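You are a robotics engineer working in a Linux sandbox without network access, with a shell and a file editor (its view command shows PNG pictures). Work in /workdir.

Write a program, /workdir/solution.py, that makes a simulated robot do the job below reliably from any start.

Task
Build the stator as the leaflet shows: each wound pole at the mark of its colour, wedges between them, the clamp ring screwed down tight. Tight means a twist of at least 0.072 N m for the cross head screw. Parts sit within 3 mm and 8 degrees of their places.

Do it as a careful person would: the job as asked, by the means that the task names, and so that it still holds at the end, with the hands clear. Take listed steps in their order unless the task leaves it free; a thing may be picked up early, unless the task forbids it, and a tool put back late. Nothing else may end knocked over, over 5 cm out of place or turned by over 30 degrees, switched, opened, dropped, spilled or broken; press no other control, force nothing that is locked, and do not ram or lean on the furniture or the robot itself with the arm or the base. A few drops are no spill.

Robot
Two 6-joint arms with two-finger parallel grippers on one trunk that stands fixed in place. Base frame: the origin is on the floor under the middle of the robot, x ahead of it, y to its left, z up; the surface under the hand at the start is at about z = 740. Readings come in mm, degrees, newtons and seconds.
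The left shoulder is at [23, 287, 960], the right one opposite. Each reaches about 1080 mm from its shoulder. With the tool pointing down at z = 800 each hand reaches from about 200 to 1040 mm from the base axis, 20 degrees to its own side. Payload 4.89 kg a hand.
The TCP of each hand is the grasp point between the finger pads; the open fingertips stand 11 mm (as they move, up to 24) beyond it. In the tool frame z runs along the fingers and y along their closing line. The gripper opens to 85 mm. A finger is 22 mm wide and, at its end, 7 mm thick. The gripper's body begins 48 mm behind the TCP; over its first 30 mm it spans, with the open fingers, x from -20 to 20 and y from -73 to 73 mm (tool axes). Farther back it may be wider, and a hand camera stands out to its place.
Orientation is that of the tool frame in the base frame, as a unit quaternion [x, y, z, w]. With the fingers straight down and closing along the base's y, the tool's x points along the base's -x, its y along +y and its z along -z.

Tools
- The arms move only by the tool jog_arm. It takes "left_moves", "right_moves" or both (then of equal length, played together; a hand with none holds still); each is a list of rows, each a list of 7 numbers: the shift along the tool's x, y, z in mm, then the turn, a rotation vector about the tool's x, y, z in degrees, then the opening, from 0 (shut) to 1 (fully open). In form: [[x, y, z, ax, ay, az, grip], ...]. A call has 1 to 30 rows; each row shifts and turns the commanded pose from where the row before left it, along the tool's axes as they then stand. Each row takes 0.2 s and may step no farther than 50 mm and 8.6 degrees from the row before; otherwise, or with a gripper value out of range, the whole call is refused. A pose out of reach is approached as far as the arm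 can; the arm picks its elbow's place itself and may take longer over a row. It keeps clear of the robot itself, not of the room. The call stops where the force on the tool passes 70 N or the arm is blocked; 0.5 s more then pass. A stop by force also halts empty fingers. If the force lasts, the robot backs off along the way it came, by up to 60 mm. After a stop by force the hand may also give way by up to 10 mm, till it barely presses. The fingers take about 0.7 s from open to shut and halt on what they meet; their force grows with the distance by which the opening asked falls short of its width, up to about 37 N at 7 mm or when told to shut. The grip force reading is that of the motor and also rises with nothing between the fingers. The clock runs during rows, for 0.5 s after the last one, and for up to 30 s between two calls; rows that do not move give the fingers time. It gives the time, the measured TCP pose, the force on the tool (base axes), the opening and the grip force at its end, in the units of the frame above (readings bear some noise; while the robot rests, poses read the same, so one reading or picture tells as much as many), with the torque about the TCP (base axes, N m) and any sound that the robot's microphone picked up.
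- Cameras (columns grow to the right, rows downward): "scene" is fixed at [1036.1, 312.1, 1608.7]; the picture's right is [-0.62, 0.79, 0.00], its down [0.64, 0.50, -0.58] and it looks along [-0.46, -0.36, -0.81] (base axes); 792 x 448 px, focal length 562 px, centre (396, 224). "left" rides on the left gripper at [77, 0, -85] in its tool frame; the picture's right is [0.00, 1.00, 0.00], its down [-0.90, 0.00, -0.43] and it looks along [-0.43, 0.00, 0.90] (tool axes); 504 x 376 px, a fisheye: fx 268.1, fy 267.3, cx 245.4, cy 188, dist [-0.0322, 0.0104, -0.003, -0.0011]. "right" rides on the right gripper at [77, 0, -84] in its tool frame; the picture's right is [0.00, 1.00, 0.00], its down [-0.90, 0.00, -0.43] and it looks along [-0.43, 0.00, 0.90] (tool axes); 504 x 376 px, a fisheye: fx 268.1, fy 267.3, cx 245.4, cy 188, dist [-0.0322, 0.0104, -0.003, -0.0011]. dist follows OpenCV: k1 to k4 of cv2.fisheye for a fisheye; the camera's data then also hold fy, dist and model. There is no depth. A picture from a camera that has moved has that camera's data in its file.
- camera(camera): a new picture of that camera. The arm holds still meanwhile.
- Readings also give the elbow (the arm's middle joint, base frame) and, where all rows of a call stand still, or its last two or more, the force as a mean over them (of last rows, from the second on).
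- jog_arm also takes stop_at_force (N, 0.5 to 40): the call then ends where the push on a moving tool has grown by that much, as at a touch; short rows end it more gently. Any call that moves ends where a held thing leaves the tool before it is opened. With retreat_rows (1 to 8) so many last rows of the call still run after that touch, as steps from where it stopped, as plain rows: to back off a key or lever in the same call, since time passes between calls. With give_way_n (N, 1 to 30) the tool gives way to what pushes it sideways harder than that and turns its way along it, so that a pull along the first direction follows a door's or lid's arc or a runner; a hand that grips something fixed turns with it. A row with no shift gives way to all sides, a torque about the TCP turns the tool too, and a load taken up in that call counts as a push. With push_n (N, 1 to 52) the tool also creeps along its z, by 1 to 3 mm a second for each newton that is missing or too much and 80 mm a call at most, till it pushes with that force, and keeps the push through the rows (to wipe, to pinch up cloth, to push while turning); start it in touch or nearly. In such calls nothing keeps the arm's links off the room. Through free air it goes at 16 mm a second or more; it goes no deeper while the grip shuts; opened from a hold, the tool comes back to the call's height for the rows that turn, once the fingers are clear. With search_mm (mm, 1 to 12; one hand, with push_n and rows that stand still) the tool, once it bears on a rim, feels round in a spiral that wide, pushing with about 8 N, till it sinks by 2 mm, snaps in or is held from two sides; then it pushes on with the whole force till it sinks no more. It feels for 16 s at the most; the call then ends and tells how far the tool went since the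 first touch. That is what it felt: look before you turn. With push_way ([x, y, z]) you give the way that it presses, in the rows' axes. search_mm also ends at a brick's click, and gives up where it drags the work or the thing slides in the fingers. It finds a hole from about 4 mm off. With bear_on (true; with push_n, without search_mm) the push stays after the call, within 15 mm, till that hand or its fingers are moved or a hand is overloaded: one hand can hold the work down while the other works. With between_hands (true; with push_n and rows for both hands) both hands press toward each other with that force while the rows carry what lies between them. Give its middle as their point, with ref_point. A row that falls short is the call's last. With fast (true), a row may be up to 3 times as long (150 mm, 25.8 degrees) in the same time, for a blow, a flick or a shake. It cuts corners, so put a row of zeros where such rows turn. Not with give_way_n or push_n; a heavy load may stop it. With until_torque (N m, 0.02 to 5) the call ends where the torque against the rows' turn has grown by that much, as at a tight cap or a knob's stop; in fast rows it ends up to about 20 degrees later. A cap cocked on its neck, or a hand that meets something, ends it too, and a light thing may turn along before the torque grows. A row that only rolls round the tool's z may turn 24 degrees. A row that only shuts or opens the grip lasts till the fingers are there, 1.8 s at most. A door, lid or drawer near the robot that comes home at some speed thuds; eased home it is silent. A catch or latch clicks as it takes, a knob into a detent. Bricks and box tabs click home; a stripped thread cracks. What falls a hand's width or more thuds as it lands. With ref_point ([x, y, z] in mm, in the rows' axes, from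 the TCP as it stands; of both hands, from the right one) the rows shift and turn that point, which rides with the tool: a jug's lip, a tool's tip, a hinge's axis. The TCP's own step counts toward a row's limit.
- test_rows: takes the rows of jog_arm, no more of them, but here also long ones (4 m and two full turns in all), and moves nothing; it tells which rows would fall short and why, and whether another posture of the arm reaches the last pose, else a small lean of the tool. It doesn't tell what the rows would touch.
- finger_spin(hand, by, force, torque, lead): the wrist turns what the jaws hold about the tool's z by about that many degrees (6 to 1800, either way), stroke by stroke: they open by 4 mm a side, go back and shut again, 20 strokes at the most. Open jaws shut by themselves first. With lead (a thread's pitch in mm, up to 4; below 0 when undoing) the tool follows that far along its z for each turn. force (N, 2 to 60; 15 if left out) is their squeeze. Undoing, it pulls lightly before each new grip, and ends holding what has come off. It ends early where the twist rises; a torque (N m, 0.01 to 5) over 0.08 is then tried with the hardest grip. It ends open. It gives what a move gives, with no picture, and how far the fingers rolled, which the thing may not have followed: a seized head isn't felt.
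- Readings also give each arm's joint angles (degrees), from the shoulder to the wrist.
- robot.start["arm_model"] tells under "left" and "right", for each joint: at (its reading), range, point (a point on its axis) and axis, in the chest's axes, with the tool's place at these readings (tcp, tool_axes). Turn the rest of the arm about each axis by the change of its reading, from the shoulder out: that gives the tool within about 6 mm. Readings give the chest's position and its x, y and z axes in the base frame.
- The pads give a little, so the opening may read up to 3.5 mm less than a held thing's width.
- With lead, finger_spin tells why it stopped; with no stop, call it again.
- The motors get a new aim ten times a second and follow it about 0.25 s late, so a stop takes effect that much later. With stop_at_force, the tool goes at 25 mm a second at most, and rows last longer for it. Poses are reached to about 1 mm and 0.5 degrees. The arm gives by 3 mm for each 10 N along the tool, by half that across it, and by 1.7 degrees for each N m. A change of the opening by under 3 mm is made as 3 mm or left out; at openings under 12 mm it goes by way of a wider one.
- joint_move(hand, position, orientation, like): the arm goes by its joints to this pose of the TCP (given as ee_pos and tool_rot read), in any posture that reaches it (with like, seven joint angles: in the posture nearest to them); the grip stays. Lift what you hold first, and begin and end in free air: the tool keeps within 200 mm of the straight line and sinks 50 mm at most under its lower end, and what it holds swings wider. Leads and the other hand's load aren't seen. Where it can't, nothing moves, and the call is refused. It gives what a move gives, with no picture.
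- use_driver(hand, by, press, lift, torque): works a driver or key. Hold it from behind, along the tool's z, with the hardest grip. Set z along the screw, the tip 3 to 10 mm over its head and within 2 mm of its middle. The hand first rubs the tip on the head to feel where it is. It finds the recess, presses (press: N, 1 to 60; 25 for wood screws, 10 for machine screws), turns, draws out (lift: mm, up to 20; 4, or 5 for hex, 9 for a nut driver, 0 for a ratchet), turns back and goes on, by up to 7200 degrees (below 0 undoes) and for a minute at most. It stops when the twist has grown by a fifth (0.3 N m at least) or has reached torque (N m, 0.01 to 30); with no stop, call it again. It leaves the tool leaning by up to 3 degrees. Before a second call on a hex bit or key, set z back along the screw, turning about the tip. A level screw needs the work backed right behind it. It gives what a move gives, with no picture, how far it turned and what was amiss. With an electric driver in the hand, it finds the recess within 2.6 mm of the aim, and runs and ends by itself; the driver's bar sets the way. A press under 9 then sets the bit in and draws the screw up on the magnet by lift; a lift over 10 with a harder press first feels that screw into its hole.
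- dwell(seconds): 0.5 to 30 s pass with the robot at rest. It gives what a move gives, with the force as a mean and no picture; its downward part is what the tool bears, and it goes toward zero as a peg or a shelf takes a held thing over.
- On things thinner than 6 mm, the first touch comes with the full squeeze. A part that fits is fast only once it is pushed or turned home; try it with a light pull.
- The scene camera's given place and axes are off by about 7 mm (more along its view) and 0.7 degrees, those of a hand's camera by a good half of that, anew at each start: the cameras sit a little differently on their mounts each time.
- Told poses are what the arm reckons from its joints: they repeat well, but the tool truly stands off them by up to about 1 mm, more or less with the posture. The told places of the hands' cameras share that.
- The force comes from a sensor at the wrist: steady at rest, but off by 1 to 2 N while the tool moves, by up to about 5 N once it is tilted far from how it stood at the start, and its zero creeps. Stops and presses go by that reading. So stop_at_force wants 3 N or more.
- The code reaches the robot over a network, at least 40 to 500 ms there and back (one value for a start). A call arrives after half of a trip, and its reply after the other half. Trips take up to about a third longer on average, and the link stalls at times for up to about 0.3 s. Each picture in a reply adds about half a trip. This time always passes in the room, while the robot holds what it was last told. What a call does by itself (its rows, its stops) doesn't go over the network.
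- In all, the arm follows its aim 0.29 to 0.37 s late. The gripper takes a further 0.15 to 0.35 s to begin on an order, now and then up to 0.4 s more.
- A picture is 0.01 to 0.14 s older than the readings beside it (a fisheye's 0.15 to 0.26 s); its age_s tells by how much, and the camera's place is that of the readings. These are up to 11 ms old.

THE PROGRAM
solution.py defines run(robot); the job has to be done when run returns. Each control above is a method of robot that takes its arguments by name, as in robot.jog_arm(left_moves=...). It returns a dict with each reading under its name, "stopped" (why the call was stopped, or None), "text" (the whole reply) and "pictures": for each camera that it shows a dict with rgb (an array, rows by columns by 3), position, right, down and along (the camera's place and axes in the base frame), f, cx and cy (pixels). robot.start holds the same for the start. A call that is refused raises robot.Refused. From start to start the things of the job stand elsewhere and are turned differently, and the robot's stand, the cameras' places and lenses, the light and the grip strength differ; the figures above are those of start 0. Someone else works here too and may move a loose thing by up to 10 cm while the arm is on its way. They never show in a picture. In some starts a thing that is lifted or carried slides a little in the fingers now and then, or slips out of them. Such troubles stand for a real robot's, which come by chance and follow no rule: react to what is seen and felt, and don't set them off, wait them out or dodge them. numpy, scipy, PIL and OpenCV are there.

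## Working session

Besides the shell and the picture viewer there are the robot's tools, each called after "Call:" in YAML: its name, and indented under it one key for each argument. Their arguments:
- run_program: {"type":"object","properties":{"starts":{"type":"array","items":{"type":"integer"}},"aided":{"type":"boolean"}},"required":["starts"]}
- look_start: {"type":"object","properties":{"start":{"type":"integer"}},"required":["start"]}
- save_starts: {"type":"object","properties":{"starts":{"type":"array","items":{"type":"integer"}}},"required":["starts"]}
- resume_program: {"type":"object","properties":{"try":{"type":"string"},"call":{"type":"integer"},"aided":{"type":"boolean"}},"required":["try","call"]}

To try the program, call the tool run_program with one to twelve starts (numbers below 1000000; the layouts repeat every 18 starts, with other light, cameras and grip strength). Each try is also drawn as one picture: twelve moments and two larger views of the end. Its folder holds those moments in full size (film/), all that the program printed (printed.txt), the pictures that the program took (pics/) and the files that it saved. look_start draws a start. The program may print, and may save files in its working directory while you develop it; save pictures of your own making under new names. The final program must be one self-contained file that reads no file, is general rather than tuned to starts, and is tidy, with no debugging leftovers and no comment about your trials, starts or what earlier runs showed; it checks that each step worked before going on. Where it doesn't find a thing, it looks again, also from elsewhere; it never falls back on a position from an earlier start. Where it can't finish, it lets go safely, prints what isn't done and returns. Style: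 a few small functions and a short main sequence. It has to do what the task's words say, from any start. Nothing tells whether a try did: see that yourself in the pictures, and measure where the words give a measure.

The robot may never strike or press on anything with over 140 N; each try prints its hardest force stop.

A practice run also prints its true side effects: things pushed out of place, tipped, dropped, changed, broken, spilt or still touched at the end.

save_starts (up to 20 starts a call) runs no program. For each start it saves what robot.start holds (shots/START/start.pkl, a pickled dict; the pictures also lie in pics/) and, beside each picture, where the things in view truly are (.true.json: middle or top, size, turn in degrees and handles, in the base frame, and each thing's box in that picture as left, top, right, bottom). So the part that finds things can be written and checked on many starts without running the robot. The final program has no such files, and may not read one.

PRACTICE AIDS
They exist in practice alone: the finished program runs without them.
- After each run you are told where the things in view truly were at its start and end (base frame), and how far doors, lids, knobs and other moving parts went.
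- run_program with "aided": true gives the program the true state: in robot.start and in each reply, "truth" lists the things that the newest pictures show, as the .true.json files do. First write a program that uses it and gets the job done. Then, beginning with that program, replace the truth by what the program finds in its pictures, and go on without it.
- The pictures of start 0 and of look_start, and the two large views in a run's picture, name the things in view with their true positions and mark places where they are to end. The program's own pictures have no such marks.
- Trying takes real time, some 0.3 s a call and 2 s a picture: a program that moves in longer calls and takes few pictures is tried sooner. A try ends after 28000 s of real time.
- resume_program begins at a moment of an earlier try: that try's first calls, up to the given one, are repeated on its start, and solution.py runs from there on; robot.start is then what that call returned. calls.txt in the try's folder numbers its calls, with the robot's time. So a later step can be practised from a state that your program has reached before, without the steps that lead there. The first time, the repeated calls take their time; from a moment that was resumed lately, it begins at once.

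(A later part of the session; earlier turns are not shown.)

Call:
run_program:
  starts: [10009,10010,10012,10015,10020,10024,10025]
  aided: true

```text
start 10009: the program ran to its end; ended at 1845 s after 979 calls; force stops 0; side effects: none; picture: runs/058_start10009/film.png
truly, at the start (base frame, mm): insulating disc middle [818.0, -200.0, 749.0], turned 121.0 degrees; red wound pole middle [754.0, 17.0, 768.0], turned -112.0 degrees; yellow wound pole middle [802.0, -80.0, 768.0], turned -70.0 degrees; blue wound pole middle [950.0, -95.0, 768.0], turned -57.0 degrees; red wound pole middle [862.0, -68.0, 768.0], turned -67.0 degrees; yellow wound pole middle [743.0, 95.0, 768.0], turned -119.0 degrees; blue wound pole middle [920.0, 66.0, 768.0], turned -103.0 degrees; slot wedge middle [500.0, 5.0, 771.0], turned -90.0 degrees; slot wedge middle [450.0, 5.0, 771.0], turned -90.0 degrees; slot wedge middle [400.0, 5.0, 771.0], turned -90.0 degrees; slot wedge middle [500.0, -45.0, 771.0], turned -90.0 degrees; slot wedge middle [450.0, -45.0, 771.0], turned -90.0 degrees; slot wedge middle [400.0, -45.0, 771.0], turned -90.0 degrees; clamp ring middle [453.0, -192.0, 745.0], turned -114.0 degrees; cross head screw middle [506.0, 75.0, 753.0], turned 180.0 degrees; cross head screw middle [470.0, 75.0, 753.0], turned 180.0 degrees
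truly, at the end (base frame, mm): insulating disc middle [660.0, -115.0, 757.0], turned 120.0 degrees; red wound pole middle [618.0, -115.0, 778.0], turned -180.0 degrees; yellow wound pole middle [682.0, -78.0, 778.0], turned 60.0 degrees; blue wound pole middle [639.0, -78.0, 778.0], turned 120.0 degrees; red wound pole middle [702.0, -115.0, 778.0], turned 0.0 degrees; yellow wound pole middle [639.0, -152.0, 778.0], turned -120.0 degrees; blue wound pole middle [681.0, -152.0, 778.0], turned -60.0 degrees; slot wedge middle [698.0, -137.0, 777.0], turned -30.0 degrees; slot wedge middle [698.0, -93.0, 777.0], turned 30.0 degrees; slot wedge middle [622.0, -93.0, 777.0], turned 150.0 degrees; slot wedge middle [660.0, -159.0, 777.0], turned -91.0 degrees; slot wedge middle [622.0, -137.0, 777.0], turned -150.0 degrees; slot wedge middle [660.0, -71.0, 777.0], turned 90.0 degrees; clamp ring middle [668.0, -111.0, 793.0], turned -60.0 degrees; cross head screw middle [660.0, -191.0, 789.0], turned 92.0 degrees; cross head screw middle [594.0, -77.0, 789.0], turned 75.0 degrees
The stator is built and its screws are tight.

start 10010: the program ran to its end; ended at 2777 s after 1452 calls; force stops 0; side effects: none; picture: runs/058_start10010/film.png
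truly, at the start (base frame, mm): insulating disc middle [995.0, 73.0, 749.0], turned -117.0 degrees; red wound pole middle [735.0, -21.0, 768.0], turned -5.0 degrees; yellow wound pole middle [680.0, 73.0, 768.0], turned -144.0 degrees; blue wound pole middle [816.0, 243.0, 768.0], turned 13.0 degrees; red wound pole middle [838.0, 116.0, 768.0], turned -21.0 degrees; yellow wound pole middle [783.0, 95.0, 768.0], turned 3.0 degrees; blue wound pole middle [706.0, 145.0, 768.0], turned -1.0 degrees; slot wedge middle [744.0, -250.0, 771.0], turned 0.0 degrees; slot wedge middle [744.0, -300.0, 771.0], turned 0.0 degrees; slot wedge middle [744.0, -350.0, 771.0], turned 0.0 degrees; slot wedge middle [794.0, -250.0, 771.0], turned 0.0 degrees; slot wedge middle [794.0, -300.0, 771.0], turned 0.0 degrees; slot wedge middle [794.0, -350.0, 771.0], turned 0.0 degrees; clamp ring middle [950.0, -318.0, 745.0], turned -39.0 degrees; cross head screw middle [675.0, -316.0, 753.0], turned -90.0 degrees; cross screwdriver middle [927.0, 194.0, 848.0], turned -109.0 degrees
truly, at the end (base frame, mm): insulating disc middle [864.0, -90.0, 757.0], turned -117.0 degrees; red wound pole middle [865.0, -132.0, 778.0], turned -89.0 degrees; yellow wound pole middle [829.0, -69.0, 778.0], turned 150.0 degrees; blue wound pole middle [901.0, -69.0, 778.0], turned 30.0 degrees; red wound pole middle [865.0, -48.0, 778.0], turned 90.0 degrees; yellow wound pole middle [902.0, -111.0, 778.0], turned -30.0 degrees; blue wound pole middle [828.0, -111.0, 778.0], turned -150.0 degrees; slot wedge middle [821.0, -90.0, 777.0], turned -178.0 degrees; slot wedge middle [887.0, -52.0, 777.0], turned 61.0 degrees; slot wedge middle [909.0, -90.0, 777.0], turned 0.0 degrees; slot wedge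 middle [843.0, -128.0, 777.0], turned -120.0 degrees; slot wedge middle [843.0, -52.0, 777.0], turned 120.0 degrees; slot wedge middle [886.0, -128.0, 777.0], turned -60.0 degrees; clamp ring middle [860.0, -82.0, 793.0], turned 30.0 degrees; cross head screw middle [827.0, -25.0, 789.0], turned -120.0 degrees; cross head screw middle [941.0, -90.0, 789.0], turned -151.0 degrees
Looking again: the yellow pole slipped out of the fingers.
Looking again: the blue pole slipped out of the fingers.
Looking again: the driver slipped out of the fingers.
Looking again: the driver is not where it was.
Looking again: the driver is not where it was.
The stator is built and its screws are tight.

start 10012: the program ran to its end; ended at 2253 s after 1263 calls; force stops 0; side effects: none; picture: runs/058_start10012/film.png
truly, at the start (base frame, mm): insulating disc middle [962.0, 82.0, 749.0], turned 0.0 degrees; red wound pole middle [740.0, -6.0, 768.0], turned -12.0 degrees; yellow wound pole middle [833.0, 98.0, 768.0], turned 23.0 degrees; blue wound pole middle [868.0, 217.0, 768.0], turned -4.0 degrees; red wound pole middle [652.0, -63.0, 768.0], turned 25.0 degrees; yellow wound pole middle [762.0, 114.0, 768.0], turned 5.0 degrees; blue wound pole middle [859.0, 271.0, 768.0], turned 6.0 degrees; slot wedge middle [745.0, -250.0, 771.0], turned 0.0 degrees; slot wedge middle [745.0, -300.0, 771.0], turned 0.0 degrees; slot wedge middle [745.0, -350.0, 771.0], turned 0.0 degrees; slot wedge middle [795.0, -250.0, 771.0], turned 0.0 degrees; slot wedge middle [795.0, -300.0, 771.0], turned 0.0 degrees; slot wedge middle [795.0, -350.0, 771.0], turned 0.0 degrees; clamp ring middle [940.0, -283.0, 745.0], turned -4.0 degrees; cross head screw middle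 [675.0, -244.0, 753.0], turned -90.0 degrees; cross head screw middle [675.0, -280.0, 753.0], turned -90.0 degrees
truly, at the end (base frame, mm): insulating disc middle [865.0, -90.0, 757.0], turned 2.0 degrees; red wound pole middle [865.0, -132.0, 778.0], turned -91.0 degrees; yellow wound pole middle [829.0, -69.0, 778.0], turned 150.0 degrees; blue wound pole middle [828.0, -111.0, 778.0], turned -150.0 degrees; red wound pole middle [865.0, -48.0, 778.0], turned 91.0 degrees; yellow wound pole middle [902.0, -111.0, 778.0], turned -30.0 degrees; blue wound pole middle [902.0, -69.0, 778.0], turned 30.0 degrees; slot wedge middle [909.0, -90.0, 777.0], turned 0.0 degrees; slot wedge middle [822.0, -90.0, 777.0], turned -180.0 degrees; slot wedge middle [887.0, -52.0, 777.0], turned 61.0 degrees; slot wedge middle [842.0, -129.0, 777.0], turned -120.0 degrees; slot wedge middle [887.0, -128.0, 777.0], turned -60.0 degrees; slot wedge middle [844.0, -51.0, 777.0], turned 121.0 degrees; clamp ring middle [860.0, -82.0, 793.0], turned 30.0 degrees; cross head screw middle [827.0, -156.0, 789.0], turned -156.0 degrees; cross head screw middle [941.0, -90.0, 789.0], turned -162.0 degrees
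Looking again: the red pole is not where it was.
The stator is built and its screws are tight.

start 10015: the program ran to its end; ended at 3458 s after 1986 calls; force stops 0; side effects: none; picture: runs/058_start10015/film.png
truly, at the start (base frame, mm): insulating disc middle [698.0, 54.0, 749.0], turned -167.0 degrees; red wound pole middle [815.0, -69.0, 768.0], turned -75.0 degrees; yellow wound pole middle [885.0, -75.0, 768.0], turned -20.0 degrees; blue wound pole middle [991.0, -68.0, 768.0], turned -65.0 degrees; red wound pole middle [816.0, 12.0, 768.0], turned -84.0 degrees; yellow wound pole middle [875.0, 52.0, 768.0], turned -62.0 degrees; blue wound pole middle [992.0, -9.0, 768.0], turned -28.0 degrees; slot wedge middle [500.0, 6.0, 771.0], turned -90.0 degrees; slot wedge middle [450.0, 6.0, 771.0], turned -90.0 degrees; slot wedge middle [400.0, 6.0, 771.0], turned -90.0 degrees; slot wedge middle [500.0, -44.0, 771.0], turned -90.0 degrees; slot wedge middle [450.0, -44.0, 771.0], turned -90.0 degrees; slot wedge middle [400.0, -44.0, 771.0], turned -90.0 degrees; clamp ring middle [428.0, -199.0, 745.0], turned -111.0 degrees; cross head screw middle [506.0, 75.0, 753.0], turned -180.0 degrees; cross head screw middle [470.0, 75.0, 753.0], turned -180.0 degrees
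truly, at the end (base frame, mm): insulating disc middle [660.0, -115.0, 757.0], turned -166.0 degrees; red wound pole middle [618.0, -115.0, 778.0], turned -180.0 degrees; yellow wound pole middle [682.0, -78.0, 778.0], turned 60.0 degrees; blue wound pole middle [639.0, -78.0, 778.0], turned 120.0 degrees; red wound pole middle [702.0, -115.0, 778.0], turned 0.0 degrees; yellow wound pole middle [639.0, -152.0, 778.0], turned -120.0 degrees; blue wound pole middle [681.0, -151.0, 778.0], turned -60.0 degrees; slot wedge middle [661.0, -159.0, 777.0], turned -90.0 degrees; slot wedge middle [622.0, -93.0, 777.0], turned 150.0 degrees; slot wedge middle [660.0, -71.0, 777.0], turned 90.0 degrees; slot wedge middle [698.0, -136.0, 777.0], turned -31.0 degrees; slot wedge middle [622.0, -137.0, 777.0], turned -150.0 degrees; slot wedge middle [699.0, -93.0, 777.0], turned 30.0 degrees; clamp ring middle [667.0, -110.0, 793.0], turned -60.0 degrees
Looking again: the fingers got no hold of the driver.
Looking again: a screw does not get tight.
Looking again: a screw does not get tight.
Looking again: a screw does not get tight.
Looking again: the driver is not where it was.
Looking again: the driver is not where it was.
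Looking again: the driver is not where it was.
Looking again: the driver is not where it was.
Looking again: the driver is not where it was.
Looking again: the driver is not where it was.
Looking again: the driver is not where it was.
Looking again: the driver is not where it was.
Looking again: the driver is not where it was.
Looking again: the driver is not where it was.
Looking again: the driver is not where it was.
Looking again: the driver is not where it was.
Looking again: the driver is not where it was.
Looking again: the driver is not where it was.
Looking again: the driver is not where it was.
Looking again: the driver is not where it was.
Stopped, as too many tries failed. Not done: screw (1 to tighten).

start 10020: the program ran to its end; ended at 5779 s after 2932 calls; force stops 0; side effects: none; picture: runs/058_start10020/film.png
truly, at the start (base frame, mm): insulating disc middle [852.0, -176.0, 749.0], turned 178.0 degrees; red wound pole middle [706.0, 62.0, 768.0], turned -77.0 degrees; yellow wound pole middle [871.0, -57.0, 768.0], turned -102.0 degrees; blue wound pole middle [816.0, -76.0, 768.0], turned -84.0 degrees; red wound pole middle [758.0, 17.0, 768.0], turned -94.0 degrees; yellow wound pole middle [866.0, 16.0, 768.0], turned -64.0 degrees; blue wound pole middle [964.0, -121.0, 768.0], turned -88.0 degrees; slot wedge middle [500.0, 6.0, 771.0], turned -90.0 degrees; slot wedge middle [450.0, 6.0, 771.0], turned -90.0 degrees; slot wedge middle [400.0, 6.0, 771.0], turned -90.0 degrees; slot wedge middle [500.0, -44.0, 771.0], turned -90.0 degrees; slot wedge middle [450.0, -44.0, 771.0], turned -90.0 degrees; slot wedge middle [400.0, -44.0, 771.0], turned -90.0 degrees; clamp ring middle [436.0, -205.0, 745.0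], turned -109.0 degrees; cross head screw middle [506.0, 75.0, 753.0], turned -180.0 degrees; cross head screw middle [470.0, 75.0, 753.0], turned -180.0 degrees
truly, at the end (base frame, mm): insulating disc middle [660.0, -115.0, 757.0], turned 177.0 degrees; red wound pole middle [617.0, -115.0, 778.0], turned -180.0 degrees; yellow wound pole middle [681.0, -78.0, 778.0], turned 60.0 degrees; blue wound pole middle [681.0, -151.0, 778.0], turned -60.0 degrees; red wound pole middle [702.0, -115.0, 778.0], turned 1.0 degrees; yellow wound pole middle [639.0, -152.0, 778.0], turned -120.0 degrees; blue wound pole middle [639.0, -78.0, 778.0], turned 120.0 degrees; slot wedge middle [660.0, -159.0, 777.0], turned -89.0 degrees; slot wedge middle [660.0, -71.0, 777.0], turned 90.0 degrees; slot wedge middle [621.0, -93.0, 777.0], turned 150.0 degrees; slot wedge middle [621.0, -137.0, 777.0], turned -150.0 degrees; slot wedge middle [698.0, -137.0, 777.0], turned -30.0 degrees; slot wedge middle [698.0, -92.0, 777.0], turned 30.0 degrees; clamp ring middle [668.0, -111.0, 793.0], turned -60.0 degrees; cross head screw middle [594.0, -77.0, 794.0], turned 150.0 degrees
Looking again: the wedge slipped out of the fingers.
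Looking again: the screw does not sit in its place.
Looking again: a screw was not found.
Looking again: a screw was not found.
Looking again: a screw was not found.
Looking again: a screw was not found.
Looking again: a screw was not found.
Looking again: a screw was not found.
Looking again: a screw was not found.
Looking again: a screw was not found.
Looking again: a screw was not found.
Looking again: a screw was not found.
Looking again: no hand can take the screw where it is needed.
Looking again: a screw was not found.
Looking again: a screw was not found.
Looking again: the fingers got no hold of the screw.
Looking again: a screw was not found.
Looking again: a screw was not found.
Looking again: a screw was not found.
Looking again: a screw was not found.
Looking again: a screw was not found.
Looking again: a screw was not found.
Looking again: a screw was not found.
Looking again: a screw was not found.
Looking again: a screw was not found.
Looking again: a screw was not found.
Looking again: a screw was not found.
Looking again: a screw was not found.
Looking again: a screw was not found.
Looking again: a screw was not found.
Looking again: a screw was not found.
Stopped, as too many tries failed. Not done: screw (1 to put in), screw (3 to tighten).

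start 10024: the program ran to its end; ended at 2257 s after 963 calls; force stops 0; side effects: none; picture: runs/058_start10024/film.png
truly, at the start (base frame, mm): insulating disc middle [841.0, -176.0, 749.0], turned 177.0 degrees; red wound pole middle [815.0, -89.0, 768.0], turned -101.0 degrees; yellow wound pole middle [892.0, -85.0, 768.0], turned -113.0 degrees; blue wound pole middle [949.0, -69.0, 768.0], turned -104.0 degrees; red wound pole middle [730.0, 17.0, 768.0], turned -77.0 degrees; yellow wound pole middle [859.0, 91.0, 768.0], turned -95.0 degrees; blue wound pole middle [979.0, 20.0, 768.0], turned -53.0 degrees; slot wedge middle [500.0, 6.0, 771.0], turned -90.0 degrees; slot wedge middle [450.0, 6.0, 771.0], turned -90.0 degrees; slot wedge middle [400.0, 6.0, 771.0], turned -90.0 degrees; slot wedge middle [500.0, -44.0, 771.0], turned -90.0 degrees; slot wedge middle [450.0, -44.0, 771.0], turned -90.0 degrees; slot wedge middle [400.0, -44.0, 771.0], turned -90.0 degrees; clamp ring middle [418.0, -259.0, 745.0], turned 153.0 degrees; cross head screw middle [506.0, 75.0, 753.0], turned -180.0 degrees; cross head screw middle [470.0, 75.0, 753.0], turned -180.0 degrees
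truly, at the end (base frame, mm): insulating disc middle [660.0, -115.0, 757.0], turned 176.0 degrees; red wound pole middle [618.0, -115.0, 778.0], turned 180.0 degrees; yellow wound pole middle [681.0, -78.0, 778.0], turned 60.0 degrees; blue wound pole middle [681.0, -151.0, 778.0], turned -60.0 degrees; red wound pole middle [702.0, -115.0, 778.0], turned 0.0 degrees; yellow wound pole middle [639.0, -152.0, 778.0], turned -120.0 degrees; blue wound pole middle [639.0, -78.0, 778.0], turned 120.0 degrees; slot wedge middle [622.0, -93.0, 777.0], turned 150.0 degrees; slot wedge middle [660.0, -158.0, 777.0], turned -90.0 degrees; slot wedge middle [698.0, -137.0, 777.0], turned -29.0 degrees; slot wedge middle [660.0, -70.0, 777.0], turned 90.0 degrees; slot wedge middle [622.0, -137.0, 777.0], turned -151.0 degrees; slot wedge middle [698.0, -93.0, 777.0], turned 30.0 degrees; clamp ring middle [660.0, -124.0, 793.0], turned 180.0 degrees; cross head screw middle [660.0, -191.0, 789.0], turned 92.0 degrees; cross head screw middle [594.0, -77.0, 789.0], turned 90.0 degrees
Looking again: the blue pole is not where it was.
The stator is built and its screws are tight.

start 10025: the program ran to its end; ended at 2155 s after 1173 calls; force stops 0; side effects: none; picture: runs/058_start10025/film.png
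truly, at the start (base frame, mm): insulating disc middle [857.0, -221.0, 749.0], turned -1.0 degrees; red wound pole middle [705.0, 27.0, 768.0], turned -101.0 degrees; yellow wound pole middle [812.0, -111.0, 768.0], turned 74.0 degrees; blue wound pole middle [936.0, -90.0, 768.0], turned -99.0 degrees; red wound pole middle [813.0, -1.0, 768.0], turned -96.0 degrees; yellow wound pole middle [902.0, 41.0, 768.0], turned -59.0 degrees; blue wound pole middle [957.0, 3.0, 768.0], turned 100.0 degrees; slot wedge middle [500.0, 5.0, 771.0], turned -90.0 degrees; slot wedge middle [450.0, 5.0, 771.0], turned -90.0 degrees; slot wedge middle [400.0, 5.0, 771.0], turned -90.0 degrees; slot wedge middle [500.0, -45.0, 771.0], turned -90.0 degrees; slot wedge middle [450.0, -45.0, 771.0], turned -90.0 degrees; slot wedge middle [400.0, -45.0, 771.0], turned -90.0 degrees; clamp ring middle [423.0, -192.0, 745.0], turned -116.0 degrees; cross head screw middle [506.0, 75.0, 753.0], turned 180.0 degrees; cross head screw middle [470.0, 75.0, 753.0], turned 180.0 degrees
truly, at the end (base frame, mm): insulating disc middle [660.0, -115.0, 757.0], turned 0.0 degrees; red wound pole middle [619.0, -115.0, 778.0], turned 178.0 degrees; yellow wound pole middle [682.0, -78.0, 778.0], turned 60.0 degrees; blue wound pole middle [681.0, -151.0, 778.0], turned -60.0 degrees; red wound pole middle [702.0, -115.0, 778.0], turned 0.0 degrees; yellow wound pole middle [639.0, -152.0, 778.0], turned -120.0 degrees; blue wound pole middle [639.0, -78.0, 778.0], turned 120.0 degrees; slot wedge middle [622.0, -93.0, 777.0], turned 150.0 degrees; slot wedge middle [622.0, -137.0, 777.0], turned -151.0 degrees; slot wedge middle [698.0, -92.0, 777.0], turned 30.0 degrees; slot wedge middle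 [660.0, -159.0, 777.0], turned -90.0 degrees; slot wedge middle [698.0, -137.0, 777.0], turned -30.0 degrees; slot wedge middle [661.0, -71.0, 777.0], turned 89.0 degrees; clamp ring middle [661.0, -124.0, 793.0], turned 180.0 degrees; leaflet middle [628.0, -429.0, 873.0], turned 173.0 degrees
Looking again: the yellow pole slipped out of the fingers.
Looking again: the driver slipped out of the fingers.
The stator is built and its screws are tight.
```

```bash
cd /workdir; ls; ls dev; cat dev/sum.sh; cat dev/ok.sh; wc -l dev/src/*
```

```text
dev
pics
runs
shots
solution.py
start0
base0.py
base1.py
build.sh
data.py
debug.py
geo.py
inhand.py
lib.py
log.txt
mont.py
mz.sh
ok.sh
pics.py
runs.py
show.py
src
sub.py
sum.sh
vis0.py
#!/bin/bash
for d in /workdir/runs/$1*; do echo "== $(basename $d)"; grep -E 'SLID|FAILURE|END|Traceback|Error|NOTE' $d/log.txt | cut -c1-330; done
#!/bin/bash
# the strokes that held, per run
for d in /workdir/runs/$1*; do echo "$(basename $d) $(grep STROKE $d/log.txt | awk '{n++} /held/{printf "%d ", n}') | $(grep 'STROKE.*held' $d/log.txt | grep -o '\[7[0-9.]*, [78][0-9.]*\]' | sort | uniq -c | tr '\n' ' ')"; done
   79 dev/src/10_geometry.py
  196 dev/src/20_shapes.py
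  214 dev/src/30_vision.py
  215 dev/src/40_arm.py
  184 dev/src/50_kinds.py
  325 dev/src/60_bench.py
  196 dev/src/70_build.py
  178 dev/src/80_screws.py
   35 dev/src/90_main.py
 1622 total
```

```bash
cd /workdir; cat dev/src/80*; cat dev/src/90*
```

```text
# ------------------------------------------------------------------ screwing

HEAD, EAR = 63.0, 53.0  # heights in the jig: a loose screw's head and the ring's ears
FREE_RUN = 1950  # how far a screw turns at least before it comes down on the ring
TIGHT = 0.28  # the twist to tighten to: the 0.072 N m asked for, and well more than the sensor's noise on top
GRIP = DRIVER.grasps[0].after
Stroke = namedtuple("Stroke", "axis yaws")


@dataclass
class Screw:
    head: np.ndarray
    turned: float = 0.0
    holds: int = 0  # how many strokes in a row it has withstood


def driver_at(tip, axis, yaw):
    return moved(axis @ pose(yaw=yaw), tip)


def best_stroke(arm, head, relief):
    """The lean and the yaws of the longest stroke that the arm can make on a screw."""
    outward = heading(head - arm.base)
    yaws, strokes = np.arange(-200, 201, 5), []
    for lean in (0, 2, 4, 6, 8):
        axis = pose(yaw=outward, pitch=-lean)
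        tools = [driver_at(head - 5 * UP, axis, yaw) @ GRIP for yaw in yaws]
        free = [arm.reaches(T, 2) and arm.reaches(moved(T, 20 * UP), -3) and arm.clearance(T, relief, 32) > 5
                for T in tools]
        for turn in (195, 105):
            firsts = [yaws[k] for k in range(turn // 5, len(free)) if all(free[k - turn // 5:k + 1])]
            if firsts:
                strokes.append((Stroke(axis, firsts[len(firsts) // 2] - np.arange(0, turn + 1, 15)), turn - 20 * lean))
    return best_of(strokes)[0]


def driver_plan(bench, heads):
    """The nearest arm that reaches all the screws with the driver, and how it takes the driver."""
    driver, relief = bench.driver, bench.relief(but=bench.driver)
    for arm in sorted(bench.arms, key=lambda arm: gap(arm.base, place(driver.pose))):
        takes = [plan for plan in (Plan(arm, grasp, driver.pose) for grasp in DRIVER.grasps)
                 if can_take(plan, driver, relief) and arm.reaches(moved(driver.pose @ plan.grasp.before, 90 * UP), 3)]
        if takes and all(best_stroke(arm, head, relief) for head in heads):
            return min(takes, key=lambda plan: np.abs(arm.posture(driver.pose @ plan.grasp.before)[0][4:]).sum())
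    return None


def tip_of(arm):
    return place(arm.pose @ arm.held)


def set_tip(arm, head, stroke):
    """Lowers the driver onto a screw's head; tells whether it stands on it."""
    over = head + 3 * UP
    arm.line(driver_at(over, stroke.axis, stroke.yaws[0]) @ inv(arm.held))
    for _ in range(4):
        if gap(over, tip_of(arm)) > 0.6:
            arm.line(moved(arm.pose, over - tip_of(arm)))
    return arm.lower(tip_of(arm)[2] - TABLE - EAR + 4, 1.0, 3) and tip_of(arm)[2] > TABLE + EAR + 0.5


def idle_twists(arm, head, stroke):
    """What the wrist reads at each step of a stroke in free air, as its zero shifts with the way that it points."""
    twists = []
    for yaw in stroke.yaws[::-1]:
        arm.line(driver_at(head + 16 * UP, stroke.axis, yaw) @ inv(arm.held))
        twists.insert(0, arm.read("torque")[2])
    return np.array(twists)


def turn_screw(arm, head, stroke, idle, careful):
    """One stroke, which also rights the driver in the fingers; tells whether the screw held against it."""
    tip, grip = np.r_[head[:2], tip_of(arm)[2]], apply(inv(arm.held), (0, 0, 6))
    askew = np.r_[0, 0, 0, step_between(arm.held, inv(GRIP))[3:5], 0]
    helds = arm.held @ pose(grip) @ nudges(np.outer(np.linspace(0, 1, len(idle)), askew)) @ pose(-grip)
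    size = 1 if careful else len(idle) - 1
    for first in range(0, len(idle) - 1, size):
        tip[2], last = tip_of(arm)[2], first + size
        poses = [driver_at(tip, stroke.axis, stroke.yaws[k]) @ inv(helds[k]) for k in range(first + 1, last + 1)]
        most = 0.45 + float(idle[first:last + 1].max() - idle[first])
        stopped = arm.play(poses, push_n=10, push_way=(-arm.held[:3, 2]).tolist(), until_torque=most)
        arm.held = helds[last]
        if stopped or careful and arm.read("torque")[2] - idle[last] > TIGHT:
            arm.line(arm.pose @ arm.held @ pose(yaw=8) @ inv(arm.held))
            return careful
    return False


def swing_back(arm, head, stroke):
    """Lifts the tip off the screw and turns back to where a stroke begins."""
    arm.line(moved(arm.pose, (head[2] + 16 - tip_of(arm)[2]) * UP))
    behind = (stroke.yaws[0] - heading((inv(stroke.axis) @ arm.pose @ arm.held)[:, 0]) + 60) % 360 - 60
    yaws = stroke.yaws[0] - np.linspace(behind, 0, int(abs(behind) / 8) + 2)[1:]
    arm.play([driver_at(head + 12 * UP, stroke.axis, yaw) @ inv(arm.held) for yaw in yaws])


def sits_well(arm):
    """Whether the driver's handle still lies near the middle of the pads."""
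    across, _, height = apply(inv(arm.held), (0, 0, 6))
    return abs(across) < 10 and 160 < height < 186 and arm.width > 27


def check_driver(arm):
    see_held(arm)
    if not sits_well(arm):
        raise Failure("the driver sits badly in the fingers")


def drive_screw(bench, arm, screw):
    """Turns a screw, stroke by stroke, till it has twice held against the driver or that needs a new grip."""
    relief, misses = bench.relief(but=arm.thing), 0
    stroke = best_stroke(arm, screw.head, relief)
    arm.travel(driver_at(screw.head + 16 * UP, stroke.axis, stroke.yaws.mean()) @ inv(arm.held), relief)
    check_driver(arm)
    idle, turn = idle_twists(arm, screw.head, stroke), np.ptp(stroke.yaws)
    head = screw.head + seeming_shift(bench, see_held(arm))
    while screw.holds < 2 and sits_well(arm):
        if screw.turned > 3 * FREE_RUN or misses > 4:
            screw.turned = min(screw.turned, 2 * FREE_RUN)
            raise Failure("a screw does not get tight")
        if set_tip(arm, head, stroke):
            held = turn_screw(arm, head, stroke, idle, screw.turned + turn > FREE_RUN)
            screw.holds, screw.turned, misses = screw.holds + 1 if held else 0, screw.turned + turn - 15, 0
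        else:
            misses += 1
        swing_back(arm, head, stroke)
        see_held(arm)


def pick_up_driver(bench):
    """Puts the fallen driver into its stand, or turns it on the table so that a hand can."""
    driver, relief = bench.driver, bench.relief(but=bench.driver)
    seats = turns(place(bench.stand.pose), pose(DRIVER.stands * UP))

    def to_stand(thing):
        return next(plans(bench, thing, seats, DRIVER.descent, relief), None)

    plan = approach(bench, driver, lambda: to_stand(driver) or lay_anew(bench, driver, relief, to_stand))
    take(driver, plan)
    driver.pose = plan.goal
    if driver.lies:
        return set_down(bench, plan)
    put_back(bench, plan.arm)


def find_stand(bench, view):
    """Finds the stand by itself, as the driver may lean in it."""
    guess = pose(np.r_[place(bench.driver.pose)[:2], TABLE])
    T, score = fit(STAND.shape, guess, [view], (15, 15, 0, 0, 0, 0))
    if bench.driver.lies or score < STAND.sure:
        raise Failure("the driver is not in its stand")
    bench.stand.pose = T


def use_driver(bench, screws):
    """Takes the driver from its stand, works on the screws while it sits well, and puts it back."""
    driver = bench.driver
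    if driver.lies:
        return pick_up_driver(bench)
    plan = approach(bench, driver, lambda: driver_plan(bench, [screw.head for screw in screws]))
    arm = plan.arm
    find_stand(bench, arm.look())
    take(driver, plan)
    driver.pose[:2, 3] = place(bench.stand.pose)[:2]
    check_driver(arm)
    while screws and sits_well(arm):
        drive_screw(bench, arm, screws[0])
        if screws[0].holds == 2:
            bench.tight += 1
            screws.pop(0)
    put_back(bench, arm)


def tighten_screws(bench):
    screws = [Screw(apply(bench.jig, polar(LUG_RADIUS, a, HEAD))) for a in LUG_ANGLES]
    persist(bench, DRIVER, lambda: use_driver(bench, screws), lambda: not screws and not bench.driver.lies)


# ------------------------------------------------------------------ the job

def undone(bench):
    """What is still to be done, in words."""
    jobs = [f"{kind.name} ({bench.missing(kind)} to put in)" for kind in PARTS if bench.missing(kind)]
    if bench.tight < SCREW.count:
        jobs.append(f"screw ({SCREW.count - bench.tight} to tighten)")
    return ", ".join(jobs) or "putting the driver back"


def retire(bench, arm):
    """Sets down whatever the hand still holds, and draws the arm back."""
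    try:
        if arm.thing:
            arm.lower(arm.pose[2, 3] - TABLE)
            arm.release(arm.thing.kind.slack)
        bench.park(arm)
    except Failure as failure:
        print(f"The {arm.name} arm stays where it is: {failure}.")


def run(robot):
    bench = Bench(robot)
    try:
        bench.explore()
        for kind, seats in steps():
            install(bench, kind, seats)
        tighten_screws(bench)
        print("The stator is built and its screws are tight.")
    except Failure as failure:
        print(f"Stopped, as {failure}. Not done: {undone(bench)}.")
    for arm in bench.arms:
        retire(bench, arm)
```

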